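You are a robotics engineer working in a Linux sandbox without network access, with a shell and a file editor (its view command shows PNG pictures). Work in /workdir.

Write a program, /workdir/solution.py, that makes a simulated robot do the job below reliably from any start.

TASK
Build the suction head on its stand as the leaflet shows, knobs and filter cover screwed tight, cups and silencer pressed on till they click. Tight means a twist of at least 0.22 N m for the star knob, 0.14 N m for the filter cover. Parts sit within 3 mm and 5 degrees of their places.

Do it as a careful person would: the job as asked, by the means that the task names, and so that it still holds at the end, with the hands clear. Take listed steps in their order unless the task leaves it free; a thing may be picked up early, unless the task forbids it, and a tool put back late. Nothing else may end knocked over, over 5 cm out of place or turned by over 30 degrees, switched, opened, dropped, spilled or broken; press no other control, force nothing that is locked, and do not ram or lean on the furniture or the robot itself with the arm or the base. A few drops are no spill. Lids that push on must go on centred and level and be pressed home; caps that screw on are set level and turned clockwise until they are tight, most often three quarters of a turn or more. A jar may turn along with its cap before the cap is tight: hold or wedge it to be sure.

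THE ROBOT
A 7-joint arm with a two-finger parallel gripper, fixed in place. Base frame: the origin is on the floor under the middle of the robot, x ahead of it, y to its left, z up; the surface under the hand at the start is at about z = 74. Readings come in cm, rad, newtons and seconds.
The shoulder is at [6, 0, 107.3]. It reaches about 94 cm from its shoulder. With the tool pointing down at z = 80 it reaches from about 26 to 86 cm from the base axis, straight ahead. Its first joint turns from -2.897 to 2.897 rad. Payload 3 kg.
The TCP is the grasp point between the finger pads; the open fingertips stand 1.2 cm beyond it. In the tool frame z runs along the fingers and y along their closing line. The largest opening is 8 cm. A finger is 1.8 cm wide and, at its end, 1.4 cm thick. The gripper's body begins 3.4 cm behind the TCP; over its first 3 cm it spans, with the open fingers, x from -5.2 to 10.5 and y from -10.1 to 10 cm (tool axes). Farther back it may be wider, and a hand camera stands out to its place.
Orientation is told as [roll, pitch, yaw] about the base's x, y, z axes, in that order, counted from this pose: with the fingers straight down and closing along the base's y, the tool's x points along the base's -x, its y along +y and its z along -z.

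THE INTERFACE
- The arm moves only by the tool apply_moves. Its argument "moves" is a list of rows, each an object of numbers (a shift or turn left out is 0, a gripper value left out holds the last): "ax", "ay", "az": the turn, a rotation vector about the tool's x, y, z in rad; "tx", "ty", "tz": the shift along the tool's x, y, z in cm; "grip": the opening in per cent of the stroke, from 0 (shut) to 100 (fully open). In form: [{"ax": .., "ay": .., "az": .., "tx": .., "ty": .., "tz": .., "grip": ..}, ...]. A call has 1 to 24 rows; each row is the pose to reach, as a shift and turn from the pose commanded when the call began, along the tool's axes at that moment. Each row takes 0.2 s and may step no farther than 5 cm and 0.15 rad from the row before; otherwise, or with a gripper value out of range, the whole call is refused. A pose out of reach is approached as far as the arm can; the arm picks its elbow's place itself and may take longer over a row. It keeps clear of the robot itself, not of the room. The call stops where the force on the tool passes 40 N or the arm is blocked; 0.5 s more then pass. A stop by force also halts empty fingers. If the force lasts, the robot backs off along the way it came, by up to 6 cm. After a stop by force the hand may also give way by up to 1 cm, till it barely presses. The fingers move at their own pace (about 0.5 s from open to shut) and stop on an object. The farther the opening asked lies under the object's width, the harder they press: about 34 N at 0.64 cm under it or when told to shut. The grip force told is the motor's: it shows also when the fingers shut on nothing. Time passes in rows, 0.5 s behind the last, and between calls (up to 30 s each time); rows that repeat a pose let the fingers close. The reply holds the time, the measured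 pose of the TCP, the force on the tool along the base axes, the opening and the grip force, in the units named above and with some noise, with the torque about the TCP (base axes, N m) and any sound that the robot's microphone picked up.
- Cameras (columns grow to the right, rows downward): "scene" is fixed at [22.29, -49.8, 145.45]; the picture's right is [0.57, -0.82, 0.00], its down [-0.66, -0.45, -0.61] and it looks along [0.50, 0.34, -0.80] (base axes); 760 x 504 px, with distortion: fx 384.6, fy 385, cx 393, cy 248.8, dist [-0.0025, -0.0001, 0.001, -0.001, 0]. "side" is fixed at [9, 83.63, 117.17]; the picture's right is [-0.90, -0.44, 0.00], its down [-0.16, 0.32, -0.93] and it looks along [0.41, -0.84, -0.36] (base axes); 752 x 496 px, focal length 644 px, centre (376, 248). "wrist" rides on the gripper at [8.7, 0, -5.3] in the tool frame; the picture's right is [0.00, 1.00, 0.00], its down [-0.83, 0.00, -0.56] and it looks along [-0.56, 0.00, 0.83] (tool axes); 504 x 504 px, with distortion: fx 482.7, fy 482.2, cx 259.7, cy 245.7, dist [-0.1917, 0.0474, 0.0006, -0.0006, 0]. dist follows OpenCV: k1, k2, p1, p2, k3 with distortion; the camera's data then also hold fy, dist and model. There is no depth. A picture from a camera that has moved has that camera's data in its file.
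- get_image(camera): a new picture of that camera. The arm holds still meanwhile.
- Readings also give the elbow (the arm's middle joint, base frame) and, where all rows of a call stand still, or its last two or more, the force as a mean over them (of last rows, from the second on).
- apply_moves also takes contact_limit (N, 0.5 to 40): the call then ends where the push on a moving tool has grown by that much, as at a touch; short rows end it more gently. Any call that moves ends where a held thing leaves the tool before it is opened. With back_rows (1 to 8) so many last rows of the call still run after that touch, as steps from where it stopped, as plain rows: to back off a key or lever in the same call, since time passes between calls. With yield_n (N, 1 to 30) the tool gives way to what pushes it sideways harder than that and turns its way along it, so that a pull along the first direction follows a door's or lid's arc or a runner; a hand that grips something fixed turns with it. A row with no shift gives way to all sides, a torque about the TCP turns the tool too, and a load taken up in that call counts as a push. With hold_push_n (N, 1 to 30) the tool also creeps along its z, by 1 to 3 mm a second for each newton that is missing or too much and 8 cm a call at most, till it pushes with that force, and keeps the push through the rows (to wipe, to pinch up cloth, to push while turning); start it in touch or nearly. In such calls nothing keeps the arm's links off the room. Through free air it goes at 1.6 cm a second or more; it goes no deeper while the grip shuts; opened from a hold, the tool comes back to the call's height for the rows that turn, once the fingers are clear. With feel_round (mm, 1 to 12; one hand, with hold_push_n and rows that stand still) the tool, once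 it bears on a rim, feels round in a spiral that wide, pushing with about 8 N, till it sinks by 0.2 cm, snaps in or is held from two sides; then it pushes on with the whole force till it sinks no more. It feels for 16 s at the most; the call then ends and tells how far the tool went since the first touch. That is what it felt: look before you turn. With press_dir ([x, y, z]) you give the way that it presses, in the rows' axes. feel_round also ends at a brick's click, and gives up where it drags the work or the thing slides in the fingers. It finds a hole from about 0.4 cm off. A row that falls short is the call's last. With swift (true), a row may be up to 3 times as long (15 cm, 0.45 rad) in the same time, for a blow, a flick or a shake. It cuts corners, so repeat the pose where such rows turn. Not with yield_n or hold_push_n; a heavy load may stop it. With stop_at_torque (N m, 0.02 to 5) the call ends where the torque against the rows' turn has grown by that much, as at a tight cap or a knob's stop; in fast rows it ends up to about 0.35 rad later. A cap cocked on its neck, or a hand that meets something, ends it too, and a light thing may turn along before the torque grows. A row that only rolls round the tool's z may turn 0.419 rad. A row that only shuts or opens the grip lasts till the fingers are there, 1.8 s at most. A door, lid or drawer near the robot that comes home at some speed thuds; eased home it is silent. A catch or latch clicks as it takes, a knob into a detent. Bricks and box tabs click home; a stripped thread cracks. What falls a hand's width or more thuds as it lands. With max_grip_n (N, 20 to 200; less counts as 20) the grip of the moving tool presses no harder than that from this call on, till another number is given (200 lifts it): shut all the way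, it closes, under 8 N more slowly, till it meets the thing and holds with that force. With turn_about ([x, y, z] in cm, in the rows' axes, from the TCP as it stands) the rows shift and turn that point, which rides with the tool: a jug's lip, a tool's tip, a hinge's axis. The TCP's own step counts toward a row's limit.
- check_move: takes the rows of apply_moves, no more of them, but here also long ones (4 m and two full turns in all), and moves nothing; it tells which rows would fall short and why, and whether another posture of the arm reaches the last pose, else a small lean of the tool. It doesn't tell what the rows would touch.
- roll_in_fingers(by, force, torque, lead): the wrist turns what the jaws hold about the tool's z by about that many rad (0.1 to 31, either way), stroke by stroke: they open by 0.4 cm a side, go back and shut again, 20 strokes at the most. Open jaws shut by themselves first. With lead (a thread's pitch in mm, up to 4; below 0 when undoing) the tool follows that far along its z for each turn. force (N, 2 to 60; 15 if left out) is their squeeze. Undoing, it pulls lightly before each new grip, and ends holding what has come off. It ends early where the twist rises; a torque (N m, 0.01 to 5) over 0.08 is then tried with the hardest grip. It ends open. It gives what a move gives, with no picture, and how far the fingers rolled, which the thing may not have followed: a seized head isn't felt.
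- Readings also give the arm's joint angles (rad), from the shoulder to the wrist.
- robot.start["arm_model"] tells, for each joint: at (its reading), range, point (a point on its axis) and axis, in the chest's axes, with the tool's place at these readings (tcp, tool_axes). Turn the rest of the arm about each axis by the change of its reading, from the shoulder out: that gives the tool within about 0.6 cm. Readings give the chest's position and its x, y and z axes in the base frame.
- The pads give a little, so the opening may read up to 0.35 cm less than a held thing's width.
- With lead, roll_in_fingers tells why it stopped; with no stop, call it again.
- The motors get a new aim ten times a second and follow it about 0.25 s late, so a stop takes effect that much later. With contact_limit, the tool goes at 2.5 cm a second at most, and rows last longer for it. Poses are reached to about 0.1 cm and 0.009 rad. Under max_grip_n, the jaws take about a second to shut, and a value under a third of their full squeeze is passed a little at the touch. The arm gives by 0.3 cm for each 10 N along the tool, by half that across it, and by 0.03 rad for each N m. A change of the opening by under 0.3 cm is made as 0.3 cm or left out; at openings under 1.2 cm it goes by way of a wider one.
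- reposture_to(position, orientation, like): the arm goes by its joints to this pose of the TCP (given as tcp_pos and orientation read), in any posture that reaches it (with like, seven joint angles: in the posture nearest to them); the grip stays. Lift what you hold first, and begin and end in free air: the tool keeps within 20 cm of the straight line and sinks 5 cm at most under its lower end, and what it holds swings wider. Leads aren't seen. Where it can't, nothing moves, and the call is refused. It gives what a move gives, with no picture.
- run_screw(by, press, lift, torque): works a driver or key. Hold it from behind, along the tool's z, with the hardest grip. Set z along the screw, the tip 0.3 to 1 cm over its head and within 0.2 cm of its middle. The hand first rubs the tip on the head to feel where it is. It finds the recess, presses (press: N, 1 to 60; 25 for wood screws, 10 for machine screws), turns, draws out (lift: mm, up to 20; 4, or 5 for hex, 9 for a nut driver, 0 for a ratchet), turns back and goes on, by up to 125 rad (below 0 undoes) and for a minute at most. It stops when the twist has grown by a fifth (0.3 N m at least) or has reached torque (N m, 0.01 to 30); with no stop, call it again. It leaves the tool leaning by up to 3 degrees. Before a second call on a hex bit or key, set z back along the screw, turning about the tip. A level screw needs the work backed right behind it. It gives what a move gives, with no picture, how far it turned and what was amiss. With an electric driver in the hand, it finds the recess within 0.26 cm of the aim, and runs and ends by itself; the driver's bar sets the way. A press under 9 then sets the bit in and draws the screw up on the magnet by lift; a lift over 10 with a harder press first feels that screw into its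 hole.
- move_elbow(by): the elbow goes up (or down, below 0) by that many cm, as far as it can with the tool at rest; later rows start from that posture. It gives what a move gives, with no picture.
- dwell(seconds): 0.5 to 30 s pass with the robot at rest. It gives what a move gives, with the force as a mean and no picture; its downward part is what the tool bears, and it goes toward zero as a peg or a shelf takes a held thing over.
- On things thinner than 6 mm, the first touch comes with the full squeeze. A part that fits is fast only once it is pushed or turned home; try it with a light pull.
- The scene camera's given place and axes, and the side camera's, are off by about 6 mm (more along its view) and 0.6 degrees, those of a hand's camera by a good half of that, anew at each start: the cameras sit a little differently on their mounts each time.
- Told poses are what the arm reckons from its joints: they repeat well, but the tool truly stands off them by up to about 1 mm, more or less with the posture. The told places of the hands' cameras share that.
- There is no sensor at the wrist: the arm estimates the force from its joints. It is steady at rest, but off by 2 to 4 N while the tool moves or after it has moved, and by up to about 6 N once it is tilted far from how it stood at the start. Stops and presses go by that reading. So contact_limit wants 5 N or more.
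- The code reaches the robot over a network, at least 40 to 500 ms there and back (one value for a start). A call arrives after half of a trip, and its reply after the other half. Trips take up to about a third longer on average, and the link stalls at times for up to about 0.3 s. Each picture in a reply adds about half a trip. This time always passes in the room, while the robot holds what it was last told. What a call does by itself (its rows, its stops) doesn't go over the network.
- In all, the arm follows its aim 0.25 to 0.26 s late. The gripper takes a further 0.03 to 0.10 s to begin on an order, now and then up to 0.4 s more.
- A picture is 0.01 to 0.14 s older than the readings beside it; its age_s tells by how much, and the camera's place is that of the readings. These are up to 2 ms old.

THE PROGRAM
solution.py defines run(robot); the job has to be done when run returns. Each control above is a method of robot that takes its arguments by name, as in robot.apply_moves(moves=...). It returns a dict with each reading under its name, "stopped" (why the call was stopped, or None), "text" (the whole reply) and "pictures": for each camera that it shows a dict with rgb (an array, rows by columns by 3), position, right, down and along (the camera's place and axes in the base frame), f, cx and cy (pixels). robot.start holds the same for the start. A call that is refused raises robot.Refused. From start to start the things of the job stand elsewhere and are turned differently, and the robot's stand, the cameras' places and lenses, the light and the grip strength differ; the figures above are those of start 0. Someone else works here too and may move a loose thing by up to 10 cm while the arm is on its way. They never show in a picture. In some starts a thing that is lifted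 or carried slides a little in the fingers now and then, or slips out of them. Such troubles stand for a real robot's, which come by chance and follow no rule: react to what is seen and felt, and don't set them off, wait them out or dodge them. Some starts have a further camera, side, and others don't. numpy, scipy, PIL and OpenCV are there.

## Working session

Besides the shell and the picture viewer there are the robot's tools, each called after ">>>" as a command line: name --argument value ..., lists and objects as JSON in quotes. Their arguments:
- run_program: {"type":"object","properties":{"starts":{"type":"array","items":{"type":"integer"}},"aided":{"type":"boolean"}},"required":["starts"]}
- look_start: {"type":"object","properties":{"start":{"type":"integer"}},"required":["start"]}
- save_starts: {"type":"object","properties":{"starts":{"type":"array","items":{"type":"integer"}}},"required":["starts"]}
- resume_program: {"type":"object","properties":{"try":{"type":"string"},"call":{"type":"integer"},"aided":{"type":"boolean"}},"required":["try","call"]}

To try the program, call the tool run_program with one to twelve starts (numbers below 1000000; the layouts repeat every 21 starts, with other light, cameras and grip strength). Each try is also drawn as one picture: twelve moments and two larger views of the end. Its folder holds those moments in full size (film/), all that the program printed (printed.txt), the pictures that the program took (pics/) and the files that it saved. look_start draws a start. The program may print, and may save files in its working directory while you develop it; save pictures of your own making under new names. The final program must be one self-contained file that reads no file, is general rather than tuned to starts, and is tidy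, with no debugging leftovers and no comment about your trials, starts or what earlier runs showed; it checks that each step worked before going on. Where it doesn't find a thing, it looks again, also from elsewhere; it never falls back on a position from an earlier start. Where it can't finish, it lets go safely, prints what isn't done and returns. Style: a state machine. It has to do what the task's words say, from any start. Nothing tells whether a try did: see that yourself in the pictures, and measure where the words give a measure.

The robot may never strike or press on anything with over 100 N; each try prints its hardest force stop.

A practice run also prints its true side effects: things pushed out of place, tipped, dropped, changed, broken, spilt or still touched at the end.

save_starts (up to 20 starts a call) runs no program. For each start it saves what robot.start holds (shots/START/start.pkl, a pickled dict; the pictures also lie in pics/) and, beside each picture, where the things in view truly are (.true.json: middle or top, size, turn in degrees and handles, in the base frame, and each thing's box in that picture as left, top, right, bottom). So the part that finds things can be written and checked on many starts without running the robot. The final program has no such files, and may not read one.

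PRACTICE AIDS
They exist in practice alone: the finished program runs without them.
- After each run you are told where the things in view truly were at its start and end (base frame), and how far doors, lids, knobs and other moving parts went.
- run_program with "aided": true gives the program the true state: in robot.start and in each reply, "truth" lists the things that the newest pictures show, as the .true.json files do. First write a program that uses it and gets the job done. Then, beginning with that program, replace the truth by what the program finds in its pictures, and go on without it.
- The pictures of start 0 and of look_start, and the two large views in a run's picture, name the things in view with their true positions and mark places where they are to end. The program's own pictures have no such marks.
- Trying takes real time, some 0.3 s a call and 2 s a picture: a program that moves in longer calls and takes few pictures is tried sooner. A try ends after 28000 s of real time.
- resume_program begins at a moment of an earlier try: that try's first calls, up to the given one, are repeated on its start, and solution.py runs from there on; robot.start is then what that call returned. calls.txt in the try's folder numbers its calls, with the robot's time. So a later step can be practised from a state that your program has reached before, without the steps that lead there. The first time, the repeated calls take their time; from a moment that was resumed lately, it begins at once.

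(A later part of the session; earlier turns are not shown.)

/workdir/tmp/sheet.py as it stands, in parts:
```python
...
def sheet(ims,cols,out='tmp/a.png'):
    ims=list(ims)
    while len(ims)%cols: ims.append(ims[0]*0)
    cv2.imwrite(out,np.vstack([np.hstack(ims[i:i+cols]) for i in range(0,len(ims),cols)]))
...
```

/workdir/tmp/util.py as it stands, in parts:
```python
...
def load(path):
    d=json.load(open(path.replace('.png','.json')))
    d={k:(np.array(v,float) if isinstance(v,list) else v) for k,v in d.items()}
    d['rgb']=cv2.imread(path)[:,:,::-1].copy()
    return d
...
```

```bash
cd /workdir; cat tmp/geo.py; cat tmp/geo1.py; cat tmp/util.py; cat tmp/sheet.py; cat solution.py; python3 -c "
import json
t=json.load(open('shots/0/pics/000_scene.true.json'))
print(json.dumps(t)[:3000])"; ls shots/0/pics
```

```text
import sys; sys.path.insert(0,'/workdir/src'); sys.path.insert(0,'/workdir/tmp')
from a_base import *
from util import load
from cal import files
from sheet import sheet
np.set_printoptions(precision=3,suppress=True,linewidth=160)
class V:
    def __init__(s,pic):
        s.pic=pic; s.rgb=pic['rgb']
        s.told=Pose(Rotation.from_matrix(np.stack([pic['right'],pic['down'],pic['along']],1)).as_matrix(),pic['position'])
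        im=s.rgb.astype(np.float32)
        s.gx=cv2.Scharr(im,-1,1,0)/32; s.gy=cv2.Scharr(im,-1,0,1)/32
    def pix(s,P):
        c=s.pic; x=P[...,0]/P[...,2]; y=P[...,1]/P[...,2]
        k1,k2,p1,p2,k3=c['dist']; r2=x*x+y*y; g=1+k1*r2+k2*r2*r2
        return np.stack([c['cx']+c['f']*(x*g+2*p1*x*y+p2*(r2+2*x*x)),c['cy']+c['fy']*(y*g+p1*(r2+2*y*y)+2*p2*x*y)],-1)
    def search(s,uv,n,reach):
        t=np.arange(-reach-.5,reach+.51,.5); q=(uv[:,None]+n[:,None]*t[:,None]).astype(np.float32)
        gx=cv2.remap(s.gx,q,None,cv2.INTER_CUBIC); gy=cv2.remap(s.gy,q,None,cv2.INTER_CUBIC)
        nx,ny=n[:,0,None,None],n[:,1,None,None]
        g=np.linalg.norm(gx*nx+gy*ny,axis=2); tg=np.linalg.norm(gx*ny-gy*nx,axis=2)
        m=g[:,1:-1]; pk=(m>=g[:,:-2])&(m>g[:,2:])&(m>2*tg[:,1:-1])&(m>3)
        sc=pk*np.minimum(m,30)**.5*np.exp(-.5*(t[1:-1]/(.7*reach))**2)
        k=sc.argmax(1); i=np.arange(len(k)); a,b,c=g[i,k],g[i,k+1],g[i,k+2]
        off=t[k+1]+.25*(a-c)/np.minimum(a-2*b+c,-1e-6)
        return off*(sc[i,k]>0),np.where(sc[i,k]>0,b,0)
def alledges(shape,eye):
    f=[s.edges(eye) for s in shape.solids if s.outlined]
    return [np.vstack(p) for p in zip(*f)]
def solve(params,terms,reaches,verbose=True):
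    """params: name->(value,sigma). terms: list of (view, fn(P)->(shape,pose in camera), keys)"""
    names=list(params); x0=np.array([params[n][0] for n in names],float); sg=np.array([params[n][1] for n in names]); x=x0.copy(); ix={n:i for i,n in enumerate(names)}
    for reach in reaches:
        H=np.diag(1/sg**2); g=(x0-x)/sg**2; allr=[]
        P=dict(zip(names,x))
        for v,fn,keys in terms:
            sh,T=fn(P); eye=T.inv.p; pts,tan=alledges(sh,eye)
            C=T(pts); uv=v.pix(C); d=v.pix(T(pts+.01*tan))-uv; n=unit(d)[:,::-1]*[1,-1]
            ok=tan.any(1)&~sh.hidden(pts,eye)&(uv>3).all(1)&(uv<500).all(1)&(C[:,2]>3)&(np.abs(C[:,:2]/C[:,2:])<.75).all(1)
            if not getattr(sh,'finger',0): ok&=~((uv[:,1]>380)&((uv[:,0]<92)|(uv[:,0]>412)))
            if ok.sum()<5: continue
            off,st=v.search(uv[ok],n[ok],reach)
            w=np.minimum(st/15,1)/(1+(off/(.25*reach))**2)/1.0**2
            allr.append(off[st>0])
            J=[]
            for k in keys:
                Q=dict(P); e=1e-4; Q[k]+=e; s2,T2=fn(Q)
                p2=alledges(s2,T2.inv.p)[0] if s2 is not sh else pts
                if len(p2)!=len(pts): J.append(np.zeros(ok.sum())); continue
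                J.append(((v.pix(T2(p2[ok]))-uv[ok])*n[ok]).sum(1)/e)
            J=np.array(J).T; I=[ix[k] for k in keys]
            H[np.ix_(I,I)]+=J.T@(w[:,None]*J); g[I]+=J.T@(w*off)
        x+=np.linalg.solve(H,g)
        r=np.concatenate(allr)
        if verbose: print(reach,len(r),np.median(abs(r)).round(3),end='; ')
    print()
    return dict(zip(names,x)),dict(zip(names,np.sqrt(np.diag(np.linalg.inv(H)))))
def overlay(v,items,z=2,crop=None):
    im=cv2.resize(((v.rgb[:,:,::-1]/255.)**.75*255).astype(np.uint8),None,fx=z,fy=z,interpolation=cv2.INTER_CUBIC); U=[]
    for sh,T in items:
        pts,tan=sh.edges(T.inv.p); uv=v.pix(T(pts)); U.append(uv)
        for u in uv:
            if (abs(u)<2000).all(): cv2.circle(im,tuple(np.round(((u+.5)*z-.5)*8).astype(int)),8,(255,0,255),-1,cv2.LINE_AA,3)
    if crop:
        U=np.vstack(U); c=((U.min(0)+U.max(0))/2+.5)*z
        im=cv2.getRectSubPix(im,(crop,crop),tuple(c))
    return im
class Lines:
    outlined=True
    def __init__(s,L): s.l=tuple(np.vstack(p) for p in zip(*[(np.linspace(a,b,n+2)[1:-1],np.tile(unit(np.subtract(b,a)),(n,1))) for a,b,n in L]))
    def edges(s,eye): return s.l
    def distance(s,p): return np.ones(p.shape[:-1])
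from geo import *
import functools,pickle
vs=[V(load(f)) for f in files('/workdir/runs/004_start0')]
par={}
for k,v in zip('xyzabc',[0.2,-0.17,-0.29,0.004,0.0056,-0.0026]): par['m'+k]=(v,.3 if k in 'xyz' else .006)
for i in range(len(vs)):
    for k in 'xyzabc': par[f'v{i}{k}']=(0,.04 if k in 'xyz' else .001)
def cam(P,i):
    m=[P['m'+k] for k in 'xyzabc']; d=np.array([P[f'v{i}{k}'] for k in 'xyzabc'])
    return (vs[i].told@Pose(turn(m[3:]),m[:3])).nudged(d)
def ck(i): return ['m'+k for k in 'xyzabc']+[f'v{i}{k}' for k in 'xyzabc']
SD=dict(px=5.5,py=7,pz=.6,bx=2.45,by=12.25,b0=4.7,b1=7.0,sy=9.5,sr=.36,sh=9.25,oy=-3.5,oR=1.25,orr=.8,oh=8.5,fy=2.5,fR=1.55,fh=7.55,gr=.45,gh=8.95,r1=7.22,r2=7.75,r3=11.2,r4=11.72,rh=7.65,rx=2.35)
@functools.lru_cache(100)
def stand(*a):
    d=type('D',(),dict(zip(SD,a)))
    return Shape(Box((-d.px,-d.py,-5),(d.px,d.py,d.pz)),Box((-d.bx,-d.by,d.b0),(d.bx,d.by,d.b1)),
      rod(d.sr,6,d.sh,0,d.sy),rod(d.sr,6,d.sh,0,-d.sy),rod(d.oR,6,d.oh,0,d.oy,bore=d.orr),rod(d.fR,6,d.fh,0,d.fy),rod(d.gr,6,d.gh,0,d.fy),
      *[Box((-d.rx,s*a,6),(d.rx,s*b,d.rh)) for s in(1,-1) for a,b in ((d.r1,d.r2),(d.r3,d.r4))],rod(3.2,.6,4.7,outlined=False),Box((-30,-30,-9),(30,30,.25),outlined=False))
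for k,v in SD.items(): par[k]=(v,.1)
par['pz']=(.6,.1)
par.update(sx0=(50.95,.3),sy0=(-4,.3),syaw=(0,.02))
def st(P,i): return stand(*[P[k] for k in SD]),cam(P,i).inv@Pose(turn_z(P['syaw']),[P['sx0'],P['sy0'],74])
terms=[(vs[i],functools.partial(st,i=i),ck(i)+list(SD)+['sx0','sy0','syaw']) for i in range(1,26)]
if __name__=='__main__':
    P,S=solve(par,terms,[5,4,3,3,2,2,1.5])
    print({k:round(float(P[k]),3) for k in P if k[0]!='v'})
    print(np.array([[P[f'v{i}{k}'] for k in 'xyzabc'] for i in range(1,26)])*[10,10,10,1000,1000,1000])
    pickle.dump(P,open('P1.pkl','wb'))
    sheet([overlay(vs[i],[st(P,i)],1.5) for i in (19,20,23,8)],2,'a.png')
import json,pickle,cv2,numpy as np
def load(path):
    d=json.load(open(path.replace('.png','.json')))
    d={k:(np.array(v,float) if isinstance(v,list) else v) for k,v in d.items()}
    d['rgb']=cv2.imread(path)[:,:,::-1].copy()
    return d
def proj(c,P):
    P=np.asarray(P,float)-c['position']
    z=P@c['along']; x=P@c['right']/z; y=P@c['down']/z
    k1,k2,p1,p2,k3=c.get('dist',np.zeros(5))
    r2=x*x+y*y; g=1+k1*r2+k2*r2*r2
    xd=x*g+2*p1*x*y+p2*(r2+2*x*x); yd=y*g+p1*(r2+2*y*y)+2*p2*x*y
    return np.stack([c['cx']+c['f']*xd,c['cy']+c.get('fy',c['f'])*yd],-1)
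def ray(c,uv):
    K=np.array([[c['f'],0,c['cx']],[0,c.get('fy',c['f']),c['cy']],[0,0,1]])
    n=cv2.undistortPointsIter(np.array(uv,float).reshape(-1,1,2),K,np.array(c.get('dist',np.zeros(5))),None,None,(3,30,1e-9)).reshape(-1,2)
    d=n[:,:1]*c['right']+n[:,1:]*c['down']+c['along']
    return d/np.linalg.norm(d,axis=1,keepdims=True)
def hit(c,uv,z):
    d=ray(c,uv); return c['position']+d*((z-c['position'][2])/d[:,2])[:,None]
import cv2,glob,sys,numpy as np
def sheet(ims,cols,out='tmp/a.png'):
    ims=list(ims)
    while len(ims)%cols: ims.append(ims[0]*0)
    cv2.imwrite(out,np.vstack([np.hstack(ims[i:i+cols]) for i in range(0,len(ims),cols)]))
if __name__=='__main__':
    d=sys.argv[1]; a,b=int(sys.argv[2]),int(sys.argv[3]); cols=int(sys.argv[4]); out=sys.argv[5]
    sc=float(sys.argv[6]) if len(sys.argv)>6 else 1
    fs=sorted(glob.glob(d+'/pics/*wrist.png'),key=lambda f:int(f.split('/')[-1].split('_')[0])); print(len(fs))
    ims=[]
    for i,f in list(enumerate(fs))[a:b]:
        im=cv2.imread(f); im=cv2.resize(im,None,fx=sc,fy=sc,interpolation=cv2.INTER_AREA if sc<1 else cv2.INTER_CUBIC); cv2.putText(im,str(i),(5,20),0,.7,(0,255,255),2); ims.append(im)
    sheet(ims,cols,out)
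import sys; sys.path.insert(0,'/workdir/tmp')
from dev import *
S=np.array([50.96,-4.05,0])
def T(yaw,lean): return rpy2R([0,lean,yaw])
def press(a,P,z,fmax):
    a.go([P[0],P[1],z+2],grip=0); a.fine([P[0],P[1],z+.6]); a.go(a.p+[0,0,-2],contact_limit=5); a.show('touch')
    for i in range(14):
        a.go(a.p+[0,0,-.1],hold=1); l=a.last; print('z%.2f F%.0f'%(l['tcp_pos'][2],l['ft_force'][2]),*a.extra(),end='| ')
        if l['ft_force'][2]>fmax: break
    print(); a.go(a.p+[0,0,4]); a.pic()
def run(robot):
    a=A(robot)
    a.grip(40); a.go([a.p[0],a.p[1],93])
    C=np.array([47.33,-27.27,75.65])
    R=T(-.656,.35); a.go(C+[0,0,15],R,grip=45); a.go(C-R[:,2]*3+[0,0,1]); a.fine(C); a.grip(0); a.show('g'); a.go(C+[0,0,8])
    C=np.array([36,-22,75.65]); R=T(-2.1,.35); a.go(C+[0,0,8],R); a.go(C+[0,0,.5]); a.go(C-[0,0,.5],contact_limit=5); a.show('down'); a.grip(45); a.go(C+[0,0,8])
    a.go(C+[0,0,8],T(-.5,0)); R=T(1.04,-.3); a.go(C+[0,0,8],R); a.go(C+[0,0,3]); a.pic(); a.fine(C); a.grip(0); a.show('g'); a.go(C+[0,0,10])
    R=T(-.3,-.3+np.pi/2); a.go([33,-18,86],T(.4,.4)); a.go([33,-18,84],R); a.pic(); a.go([33,-18,77]); a.go([33,-18,74.5],contact_limit=5); a.show('stand'); a.grip(45); a.go(a.p-R[:,2]*3); a.pic(); a.go(a.p+[0,0,8])
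    c=a.pic()
    for yaw,lean in ((-.3,1.45),(-.3,1.1),(-.3,.8),(1.2,-.5),(1.2,-.75)):
        P=[33,-32,85] if lean<0 else [31,-26,85]
        if lean<0: P=[37,-19,85]
        a.go(P,T(yaw,lean),grip=0); 
        if lean>0: P=[34,-21.5,85]; a.go(P)
        a.go(a.p+[0,0,-4 if lean>-.6 else -2]); a.go(a.p+[0,0,-7],contact_limit=7); a.show('lean%.2f'%lean); a.go([a.p[0],a.p[1],86])
    a.go([40,-18,93],R0)
    a.pick([56.75,28.5,77.4],0,80)
    P=S+[-6.5,9.5,0]
    a.go(P+[0,0,93],R0); a.fine(P+[0,0,91]); a.go(a.p+[0,0,-3.5],contact_limit=6); a.show('cup'); a.grip(80); a.go(a.p+[0,0,3]); a.pic()
    press(a,P,91.1,32)
{"time_s": 0.0, "things": [{"name": "cross arm", "centre": [53.2, -24.3, 77.1], "size": [3.0, 16.4, 6.2], "yaw": -172.0, "tilt": 0, "foot_top_z": [74.0, 80.2], "box": [337, 275, 413, 326]}, {"name": "plunger spring", "centre": [68.1, 3.4, 75.3], "size": [1.5, 1.5, 2.6], "yaw": -61.0, "tilt": 0, "foot_top_z": [74.0, 76.6], "box": [317, 199, 325, 210]}, {"name": "brass collar", "centre": [62.1, -4.6, 74.5], "size": [2.2, 2.2, 1.0], "yaw": 174.0, "tilt": 0, "foot_top_z": [74.0, 75.0], "box": [326, 230, 335, 240]}, {"name": "plunger spring", "centre": [63.3, -8.4, 75.3], "size": [1.5, 1.5, 2.6], "yaw": -64.0, "tilt": 0, "foot_top_z": [74.0, 76.6], "box": [342, 231, 350, 242]}, {"name": "brass collar", "centre": [50.3, 27.1, 75.5], "size": [2.2, 2.2, 1.0], "yaw": -159.0, "tilt": 0, "foot_top_z": [75.0, 76.0], "box": [197, 202, 207, 211]}, {"name": "cross arm", "centre": [38.5, -19.8, 77.1], "size": [3.0, 16.4, 6.2], "yaw": -26.0, "tilt": 0, "foot_top_z": [74.0, 80.2], "box": [290, 305, 336, 387]}, {"name": "plunger spring", "centre": [64.0, 0.7, 75.3], "size": [1.5, 1.5, 2.6], "yaw": -39.0, "tilt": 0, "foot_top_z": [74.0, 76.6], "box": [315, 213, 322, 224]}, {"name":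 "brass collar", "centre": [31.9, 10.5, 74.5], "size": [2.2, 2.2, 1.0], "yaw": -159.0, "tilt": 0, "foot_top_z": [74.0, 75.0], "box": [179, 289, 191, 300]}, {"name": "plunger spring", "centre": [33.3, 31.3, 75.3], "size": [1.5, 1.5, 2.6], "yaw": -165.0, "tilt": 0, "foot_top_z": [74.0, 76.6], "box": [126, 238, 138, 250]}, {"name": "brass collar", "centre": [69.8, -3.6, 74.5], "size": [2.2, 2.2, 1.0], "yaw": 110.0, "tilt": 0, "foot_top_z": [74.0, 75.0], "box": [343, 210, 352, 219]}, {"name": "filter element", "centre": [45.0, -45.4, 76.5], "size": [2.0, 2.0, 3.0], "yaw": 89.0, "tilt": 0, "foot_top_z": [75.0, 78.0], "box": [436, 383, 449, 399]}, {"name": "vacuum ejector", "centre": [58.9, -22.8, 76.1], "size": [2.2, 2.2, 4.2], "yaw": -158.0, "tilt": 0, "foot_top_z": [74.0, 78.2], "box": [379, 270, 390, 285]}, {"name": "star knob", "centre": [63.5, -51.2, 75.2], "size": [3.5, 3.5, 2.5], "yaw": 18.0, "tilt": 0, "foot_top_z": [74.0, 76.5], "box": [505, 321, 524, 340]}, {"name": "bellows cup", "centre": [56.8, 28.5, 76.3], "size": [4.0, 4.0, 2.7], "yaw": -151.0, "tilt": 0, "foot_top_z": [75.0, 77.7], "box": [208, 178, 225, 193]}, {"name": "bellows cup", "centre": [69.6, 26.1, 75.3], "size": [4.0, 4.0, 2.7], "yaw": 77.0, "tilt": 0, "foot_top_z": [74.0, 76.7], "box": [253, 158, 269, 172]}, {"name": "star knob", "centre": [42.7, -54.7, 75.2], "size": [3.5, 3.5, 2.5], "yaw": 109.0, "tilt": 0, "foot_top_z": [74.0, 76.5], "box": [473, 424, 494, 448]}]}
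000_scene.json
000_scene.png
000_scene.true.json
000_side.json
000_side.png
000_side.true.json
000_wrist.json
000_wrist.png
000_wrist.true.json
```

View /workdir/start0/pics/000_scene.png

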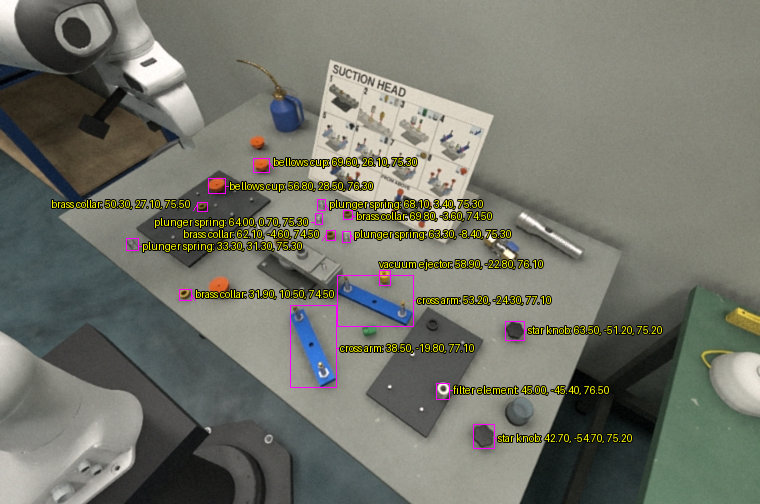

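View /workdir/start0/pics/000_wrist.png

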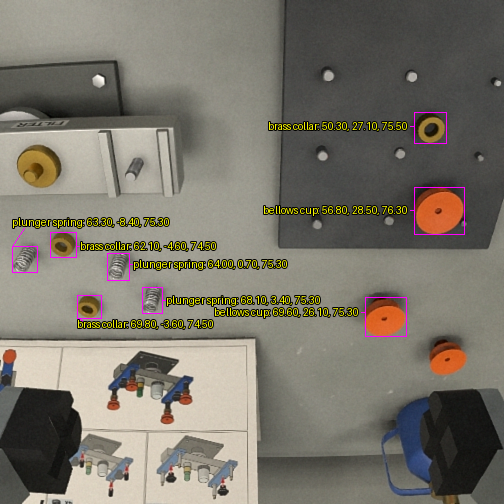

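```bash
cd /workdir; python3 tmp/sheet.py runs/004_start0 29 47 6 tmp/a.png 0.6; python3 - <<'E'
import cv2,numpy as np,sys
sys.path.insert(0,'tmp')
from sheet import sheet
sheet([cv2.resize(cv2.imread(f'shots/{i}/pics/000_scene.png'),None,fx=.5,fy=.5,interpolation=cv2.INTER_AREA) for i in range(20)],5,'tmp/b.png')
E
```

```text
47
```

View /workdir/tmp/a.png

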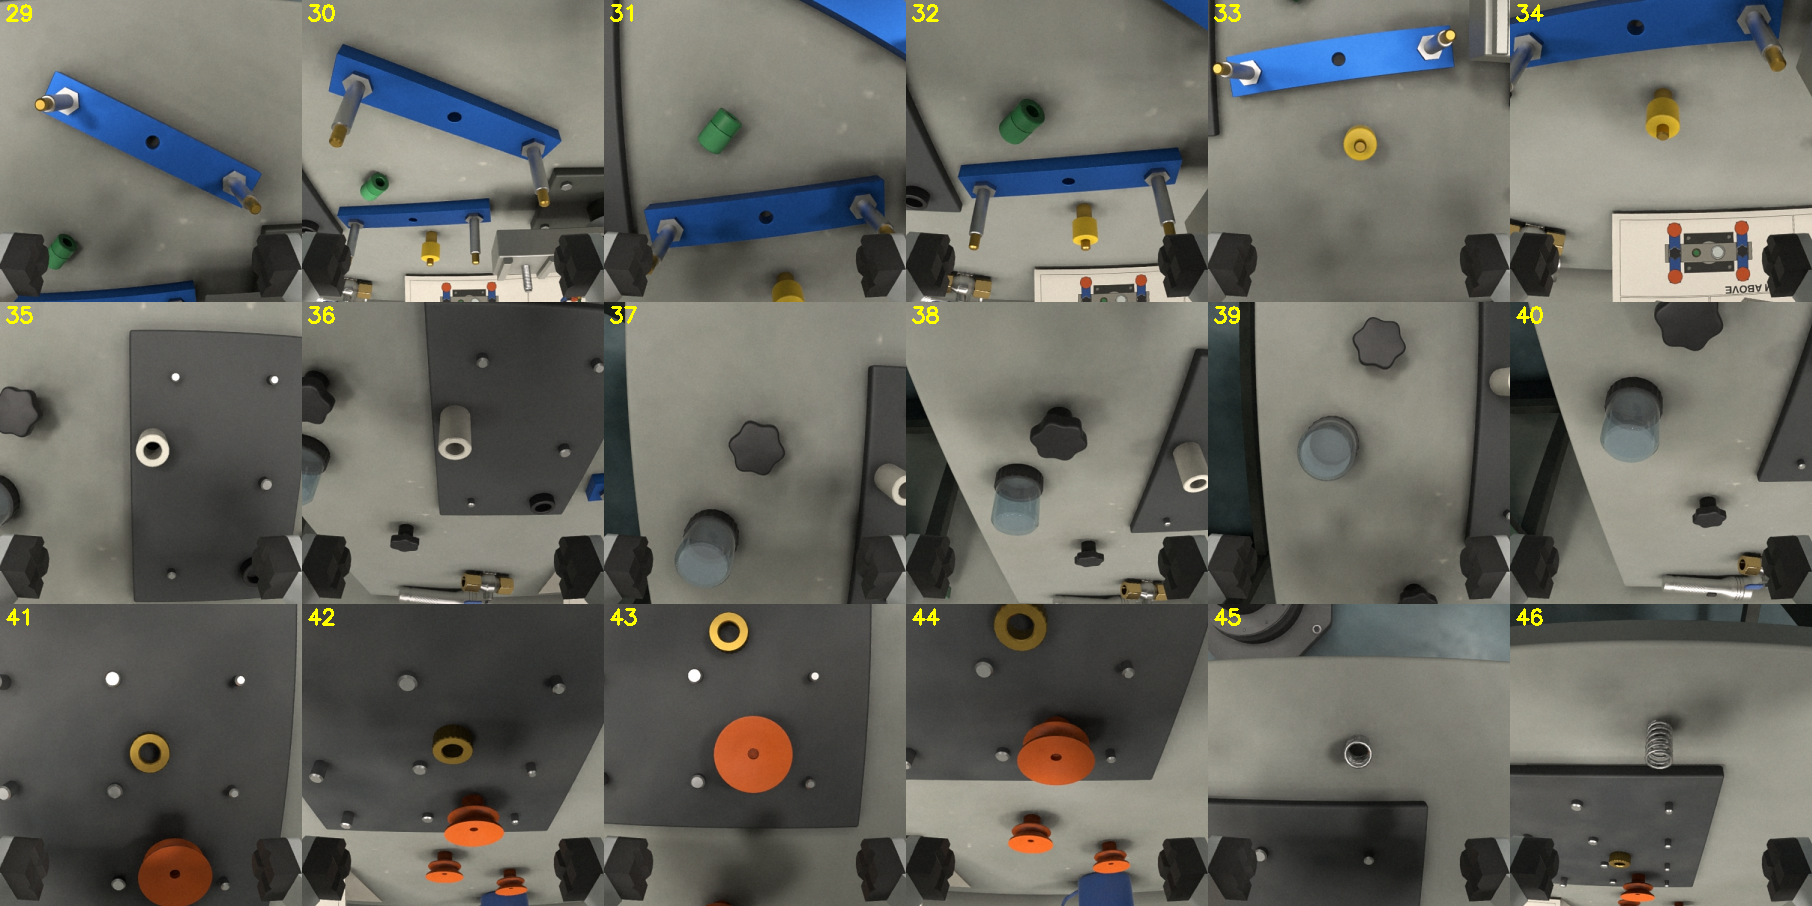

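View /workdir/tmp/b.png

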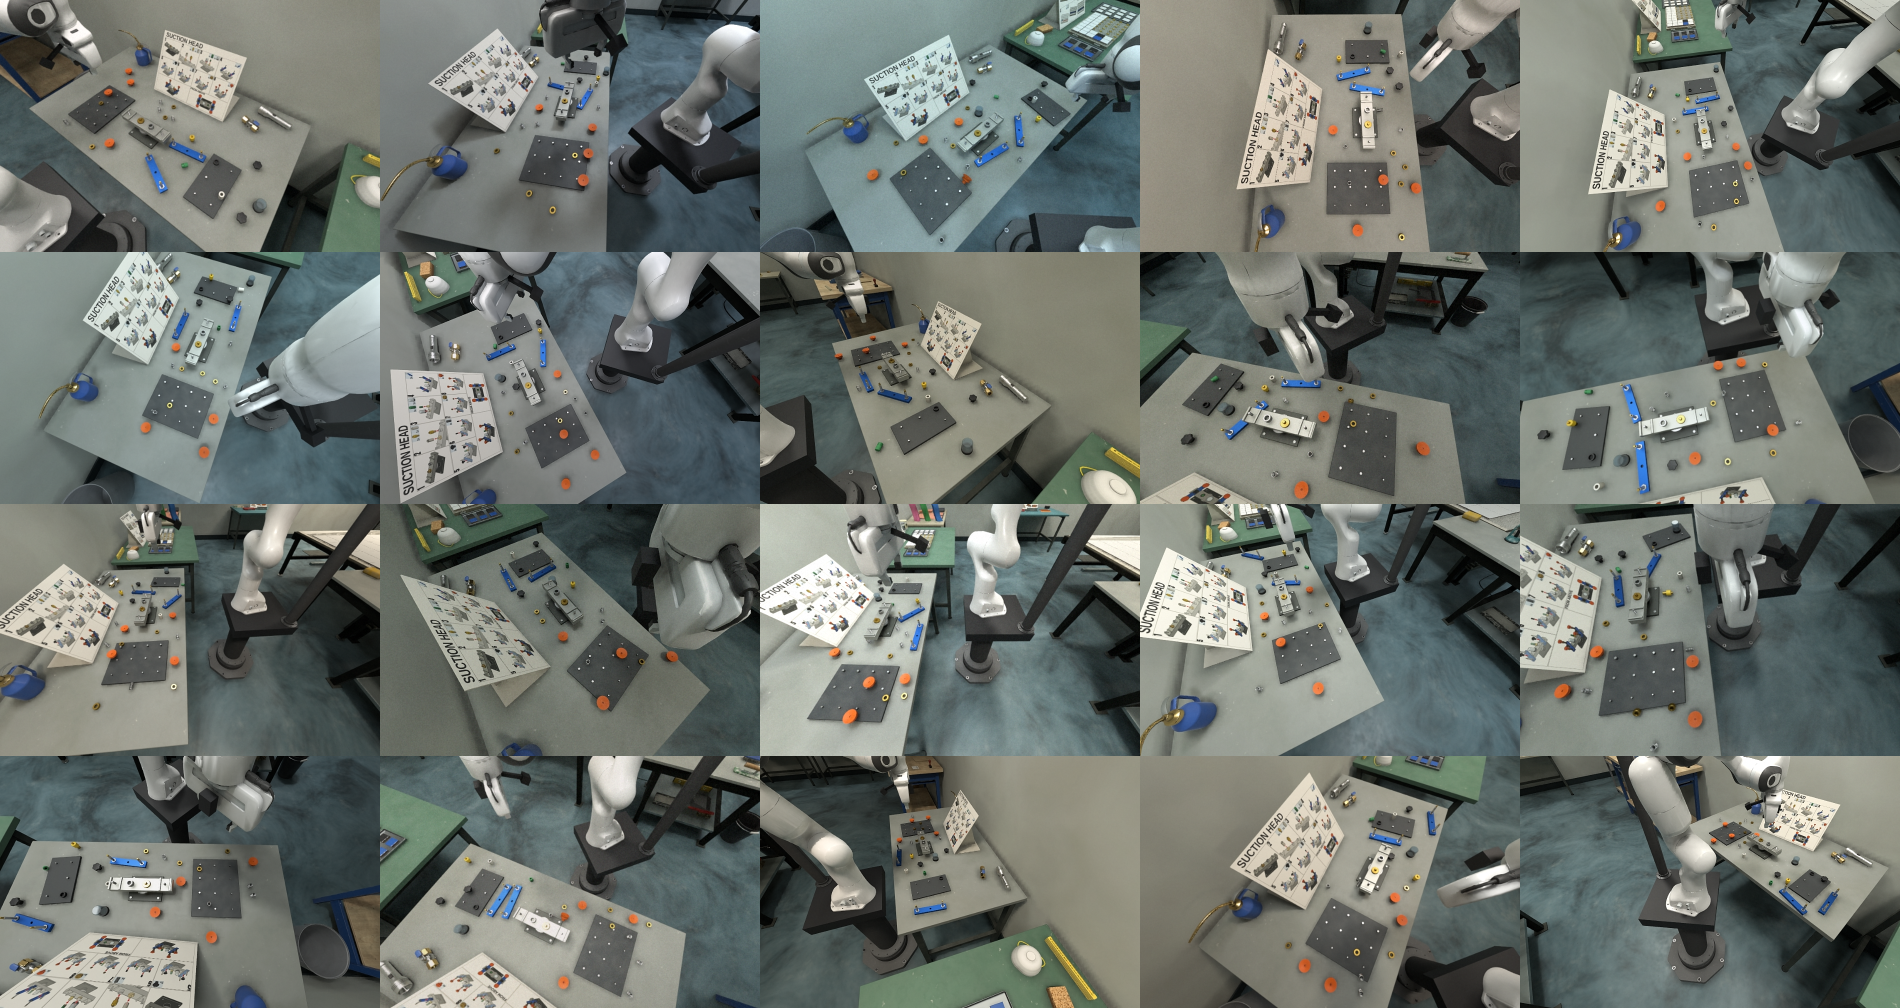

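```bash
cd /workdir/tmp; python3 -c "
import pickle
P=pickle.load(open('P1.pkl','rb')); print({k:round(float(v),3) for k,v in P.items() if k[0]!='v'})"; cat geo2.py | head -60; python3 - <<'E'
import pickle
s=pickle.load(open('/workdir/shots/3/start.pkl','rb'))
print(s.keys()); print({k:(v if k!='rgb' else v.shape) for k,v in s['pictures']['wrist'].items()}); print(s['arm_model']['range'])
E
cd /workdir; python3 - <<'E'
import cv2,glob,sys
sys.path.insert(0,'tmp')
from sheet import sheet
fs=sorted(glob.glob('runs/004_start0/pics/*wrist.png'),key=lambda f:int(f.split('/')[-1].split('_')[0]))
ims=[cv2.imread(fs[i]) for i in (19,20,23,25,26,46)]
ims=[((im/255.)**.7*255).astype('uint8') for im in ims]
sheet(ims,3,'tmp/a.png')
E
```

```text
{'mx': 0.142, 'my': -0.183, 'mz': -0.285, 'ma': 0.003, 'mb': 0.007, 'mc': -0.004, 'px': 5.489, 'py': 6.99, 'pz': 0.874, 'bx': 2.405, 'by': 12.212, 'b0': 4.401, 'b1': 6.892, 'sy': 9.509, 'sr': 0.395, 'sh': 9.208, 'oy': -3.504, 'oR': 1.205, 'orr': 0.784, 'oh': 8.558, 'fy': 2.504, 'fR': 1.496, 'fh': 7.673, 'gr': 0.492, 'gh': 8.995, 'r1': 7.226, 'r2': 7.793, 'r3': 11.235, 'r4': 11.812, 'rh': 7.546, 'rx': 2.389, 'sx0': 50.964, 'sy0': -4.057, 'syaw': -0.0}
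from geo import *
import functools,pickle
P1=pickle.load(open('P1.pkl','rb')); m=[P1['m'+k] for k in 'xyzabc']; MOUNT=Pose(turn(m[3:]),m[:3])
def vv(run,i): 
    v=V(load(files('/workdir/runs/'+run)[i])); v.cam=v.told@MOUNT; return v
def hitz(v,uv,z):
    from util import ray
    c=dict(v.pic); c['right'],c['down'],c['along']=v.cam.R.T; d=ray(c,[uv])[0]; return v.cam.p+d*(z-v.cam.p[2])/d[2]
def plane(v,uv,P0):
    "r,h of an outline pixel for a vertical lathe at P0"
    from util import ray
    c=dict(v.pic); c['right'],c['down'],c['along']=v.cam.R.T; d=ray(c,[uv])[0]
    t=((P0-v.cam.p)[:2]@d[:2])/(d[:2]@d[:2]); q=v.cam.p+d*t-P0
    return np.hypot(*q[:2]),q[2]
def fitshape(make,dims,inst,reaches=(5,4,3,2,2,1.5,1.5),sig=.15):
    """inst: list of (views,Pose,sigma6)"""
    mk=functools.lru_cache(200)(lambda *a: make(type('D',(),dict(zip(dims,a)))))
    par={k:(v if isinstance(v,tuple) else (v,sig)) for k,v in dims.items()}; terms=[]
    for j,(views,T,sg) in enumerate(inst):
        for k,s in zip('xyzabc',sg): par[f'o{j}{k}']=(0,s)
        for i,v in enumerate(views):
            for k in 'xyz': par[f'v{j}_{i}{k}']=(0,.025)
            def fn(P,v=v,T=T,j=j,i=i):
                return mk(*[P[k] for k in dims]),v.cam.shifted([P[f'v{j}_{i}{k}'] for k in 'xyz']).inv@T.nudged(np.array([P[f'o{j}{k}'] for k in 'xyzabc']))
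            terms.append((v,fn,list(dims)+[f'o{j}{k}' for k in 'xyzabc']+[f'v{j}_{i}{k}' for k in 'xyz']))
    P,S=solve(par,terms,reaches,False)
    print({k:round(float(P[k]),3) for k in dims})
    for j,(views,T,sg) in enumerate(inst):
        Q=T.nudged(np.array([P[f'o{j}{k}'] for k in 'xyzabc'])); print('  ',Q.p,Q.axis)
    return [(t[0],t[1](P)) for t in terms]
UPR=[.2,.2,.02,1e-4,1e-4,1e-4]; HAND=[.2,.2,.2,.05,.05,1e-4]
def show(res,z=3,crop=380): return [overlay(v,[it],z,crop) for v,it in res]
if __name__=='__main__':
    A='004_start0';B='005_start0';C='010_start0'; out=[]
    r=fitshape(lambda d:Shape(Lathe([(0,0),(d.r0,0),(d.r0,d.h1),(d.R-.1,d.h1),(d.R,d.h1+.1),(d.R,d.h2-.15),(d.R-.15,d.h2),(d.r1,d.h2),(d.r1,d.h3-.15),(d.r1-.15,d.h3),(0,d.h3)])),
      dict(r0=.68,h1=1.6,R=1.1,h2=3.3,r1=.4,h3=4.2),[([vv(A,i) for i in (30,32,33,34)],Pose(None,[58.87,-22.78,74]),UPR),([vv(B,1)],Pose(None,[50.96,-7.55,84.48]),HAND)]); out+=show(r[1::2],4)+show(r[-1:],2)
    r=fitshape(lambda d:Shape(rod(d.R,0,d.h,bore=d.b)),dict(R=1.,h=3.,b=.57),[([vv(A,i) for i in (35,36,38)],Pose(None,[44.92,-45.38,75]),UPR)]); out+=show(r[1:2],3)
    r=fitshape(lambda d:Shape(rod(d.R,0,d.h,bore=d.b)),dict(R=1.07,h=1.,b=.58),[([vv(A,i) for i in (41,42)],Pose(None,[50.25,27.1,75]),UPR),([vv(A,i) for i in (21,22,23,24)],Pose(None,[62.05,-4.6,74]),UPR)]); out+=show(r[1:2],3)
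    r=fitshape(lambda d:Shape(Lathe([(0,0),(d.r0,0),(d.r0,d.h0),(d.r1,d.h1),(d.r2,d.h2),(d.R,d.h3),(.3,d.h3),(.3,d.h3-.2),(0,d.h3-.2)])),dict(r0=.85,h0=(1.0,.02),r1=1.7,h1=1.6,r2=(1.05,.02),h2=(2.0,.02),R=2.,h3=2.7),[([vv(A,i) for i in (43,44)],Pose(None,[56.75,28.5,75]),UPR),([vv('003_start0',12)],Pose(None,[69.55,26.1,74]),UPR)]); out+=show(r[1:2],2)+show(r[2:3],5)
    r=fitshape(lambda d:Shape(Lathe([(0,0),(d.R,0),(d.R,d.h0),(d.r,d.h0),(d.r,d.h-.2),(d.r-.2,d.h),(0,d.h)])),dict(R=1.95,h0=1.1,r=1.8,h=4.3),[([vv(A,i) for i in (37,38,39,40)],Pose(None,[49.56,-58.04,74]),UPR)]); out+=show(r[1::2],2.5)
    r=fitshape(lambda d:Shape(Lathe([(0,0),(d.r,0),(d.r,d.h0),(d.R,d.h0),(d.R,d.h),(0,d.h)])),dict(R=1.65,h0=1.5,r=.85,h=2.5),[([vv(A,i) for i in (37,38,39)],Pose(None,[42.63,-54.66,74]),UPR),([vv(A,i) for i in (36,38,40)],Pose(None,[63.45,-51.2,74]),UPR)]); out+=show(r[1:2],3)+show(r[5:6],5)
    v=vv(A,31); p0=hitz(v,(207,189),74.9); p1=hitz(v,(178,238),74.9); print(p0,p1)
    r=fitshape(lambda d:Shape(Lathe([(d.b,0),(d.R,0),(d.R,d.g),(d.R,d.h),(0,d.h),(0,1),(d.b,1),(d.b,0)])),dict(R=.9,g=.9,b=.42,h=2.4),[([vv(A,i) for i in (29,30,31,32)],Pose(turn_onto(UP,p1-p0),p0),[.3,.3,.1,.1,.1,.2])],reaches=(8,6,5,4,3,2,2,1.5)); out+=show(r[2:],4)
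    sheet(out,4,'a.png')
dict_keys(['stopped', 'text', 'clock', 'tcp_pos', 'orientation', 'ft_force', 'moment', 'width', 'finger_force', 'joint angles', 'elbow', 'chest position', 'chest axes', 'pictures', 'arm_model'])
{'position': array([ 31.33,  27.38, 110.33]), 'right': array([8.e-04, 1.e+00, 1.e-04]), 'down': array([ 8.267e-01, -8.000e-04,  5.625e-01]), 'along': array([ 5.625e-01, -3.000e-04, -8.267e-01]), 'f': 482.7, 'cx': 259.7, 'cy': 245.7, 'fy': 482.2, 'dist': array([-0.1917,  0.0474,  0.0006, -0.0006,  0.    ]), 'model': 'radial', 'age_s': 0.019, 'rgb': (504, 504, 3)}
[[-2.86234, 2.86234], [-1.72788, 1.72788], [-2.86234, 2.86234], [0.10472, 3.03687], [-2.86234, 2.86234], [-0.57596, 3.12414], [-3.64774, 2.07694]]
```

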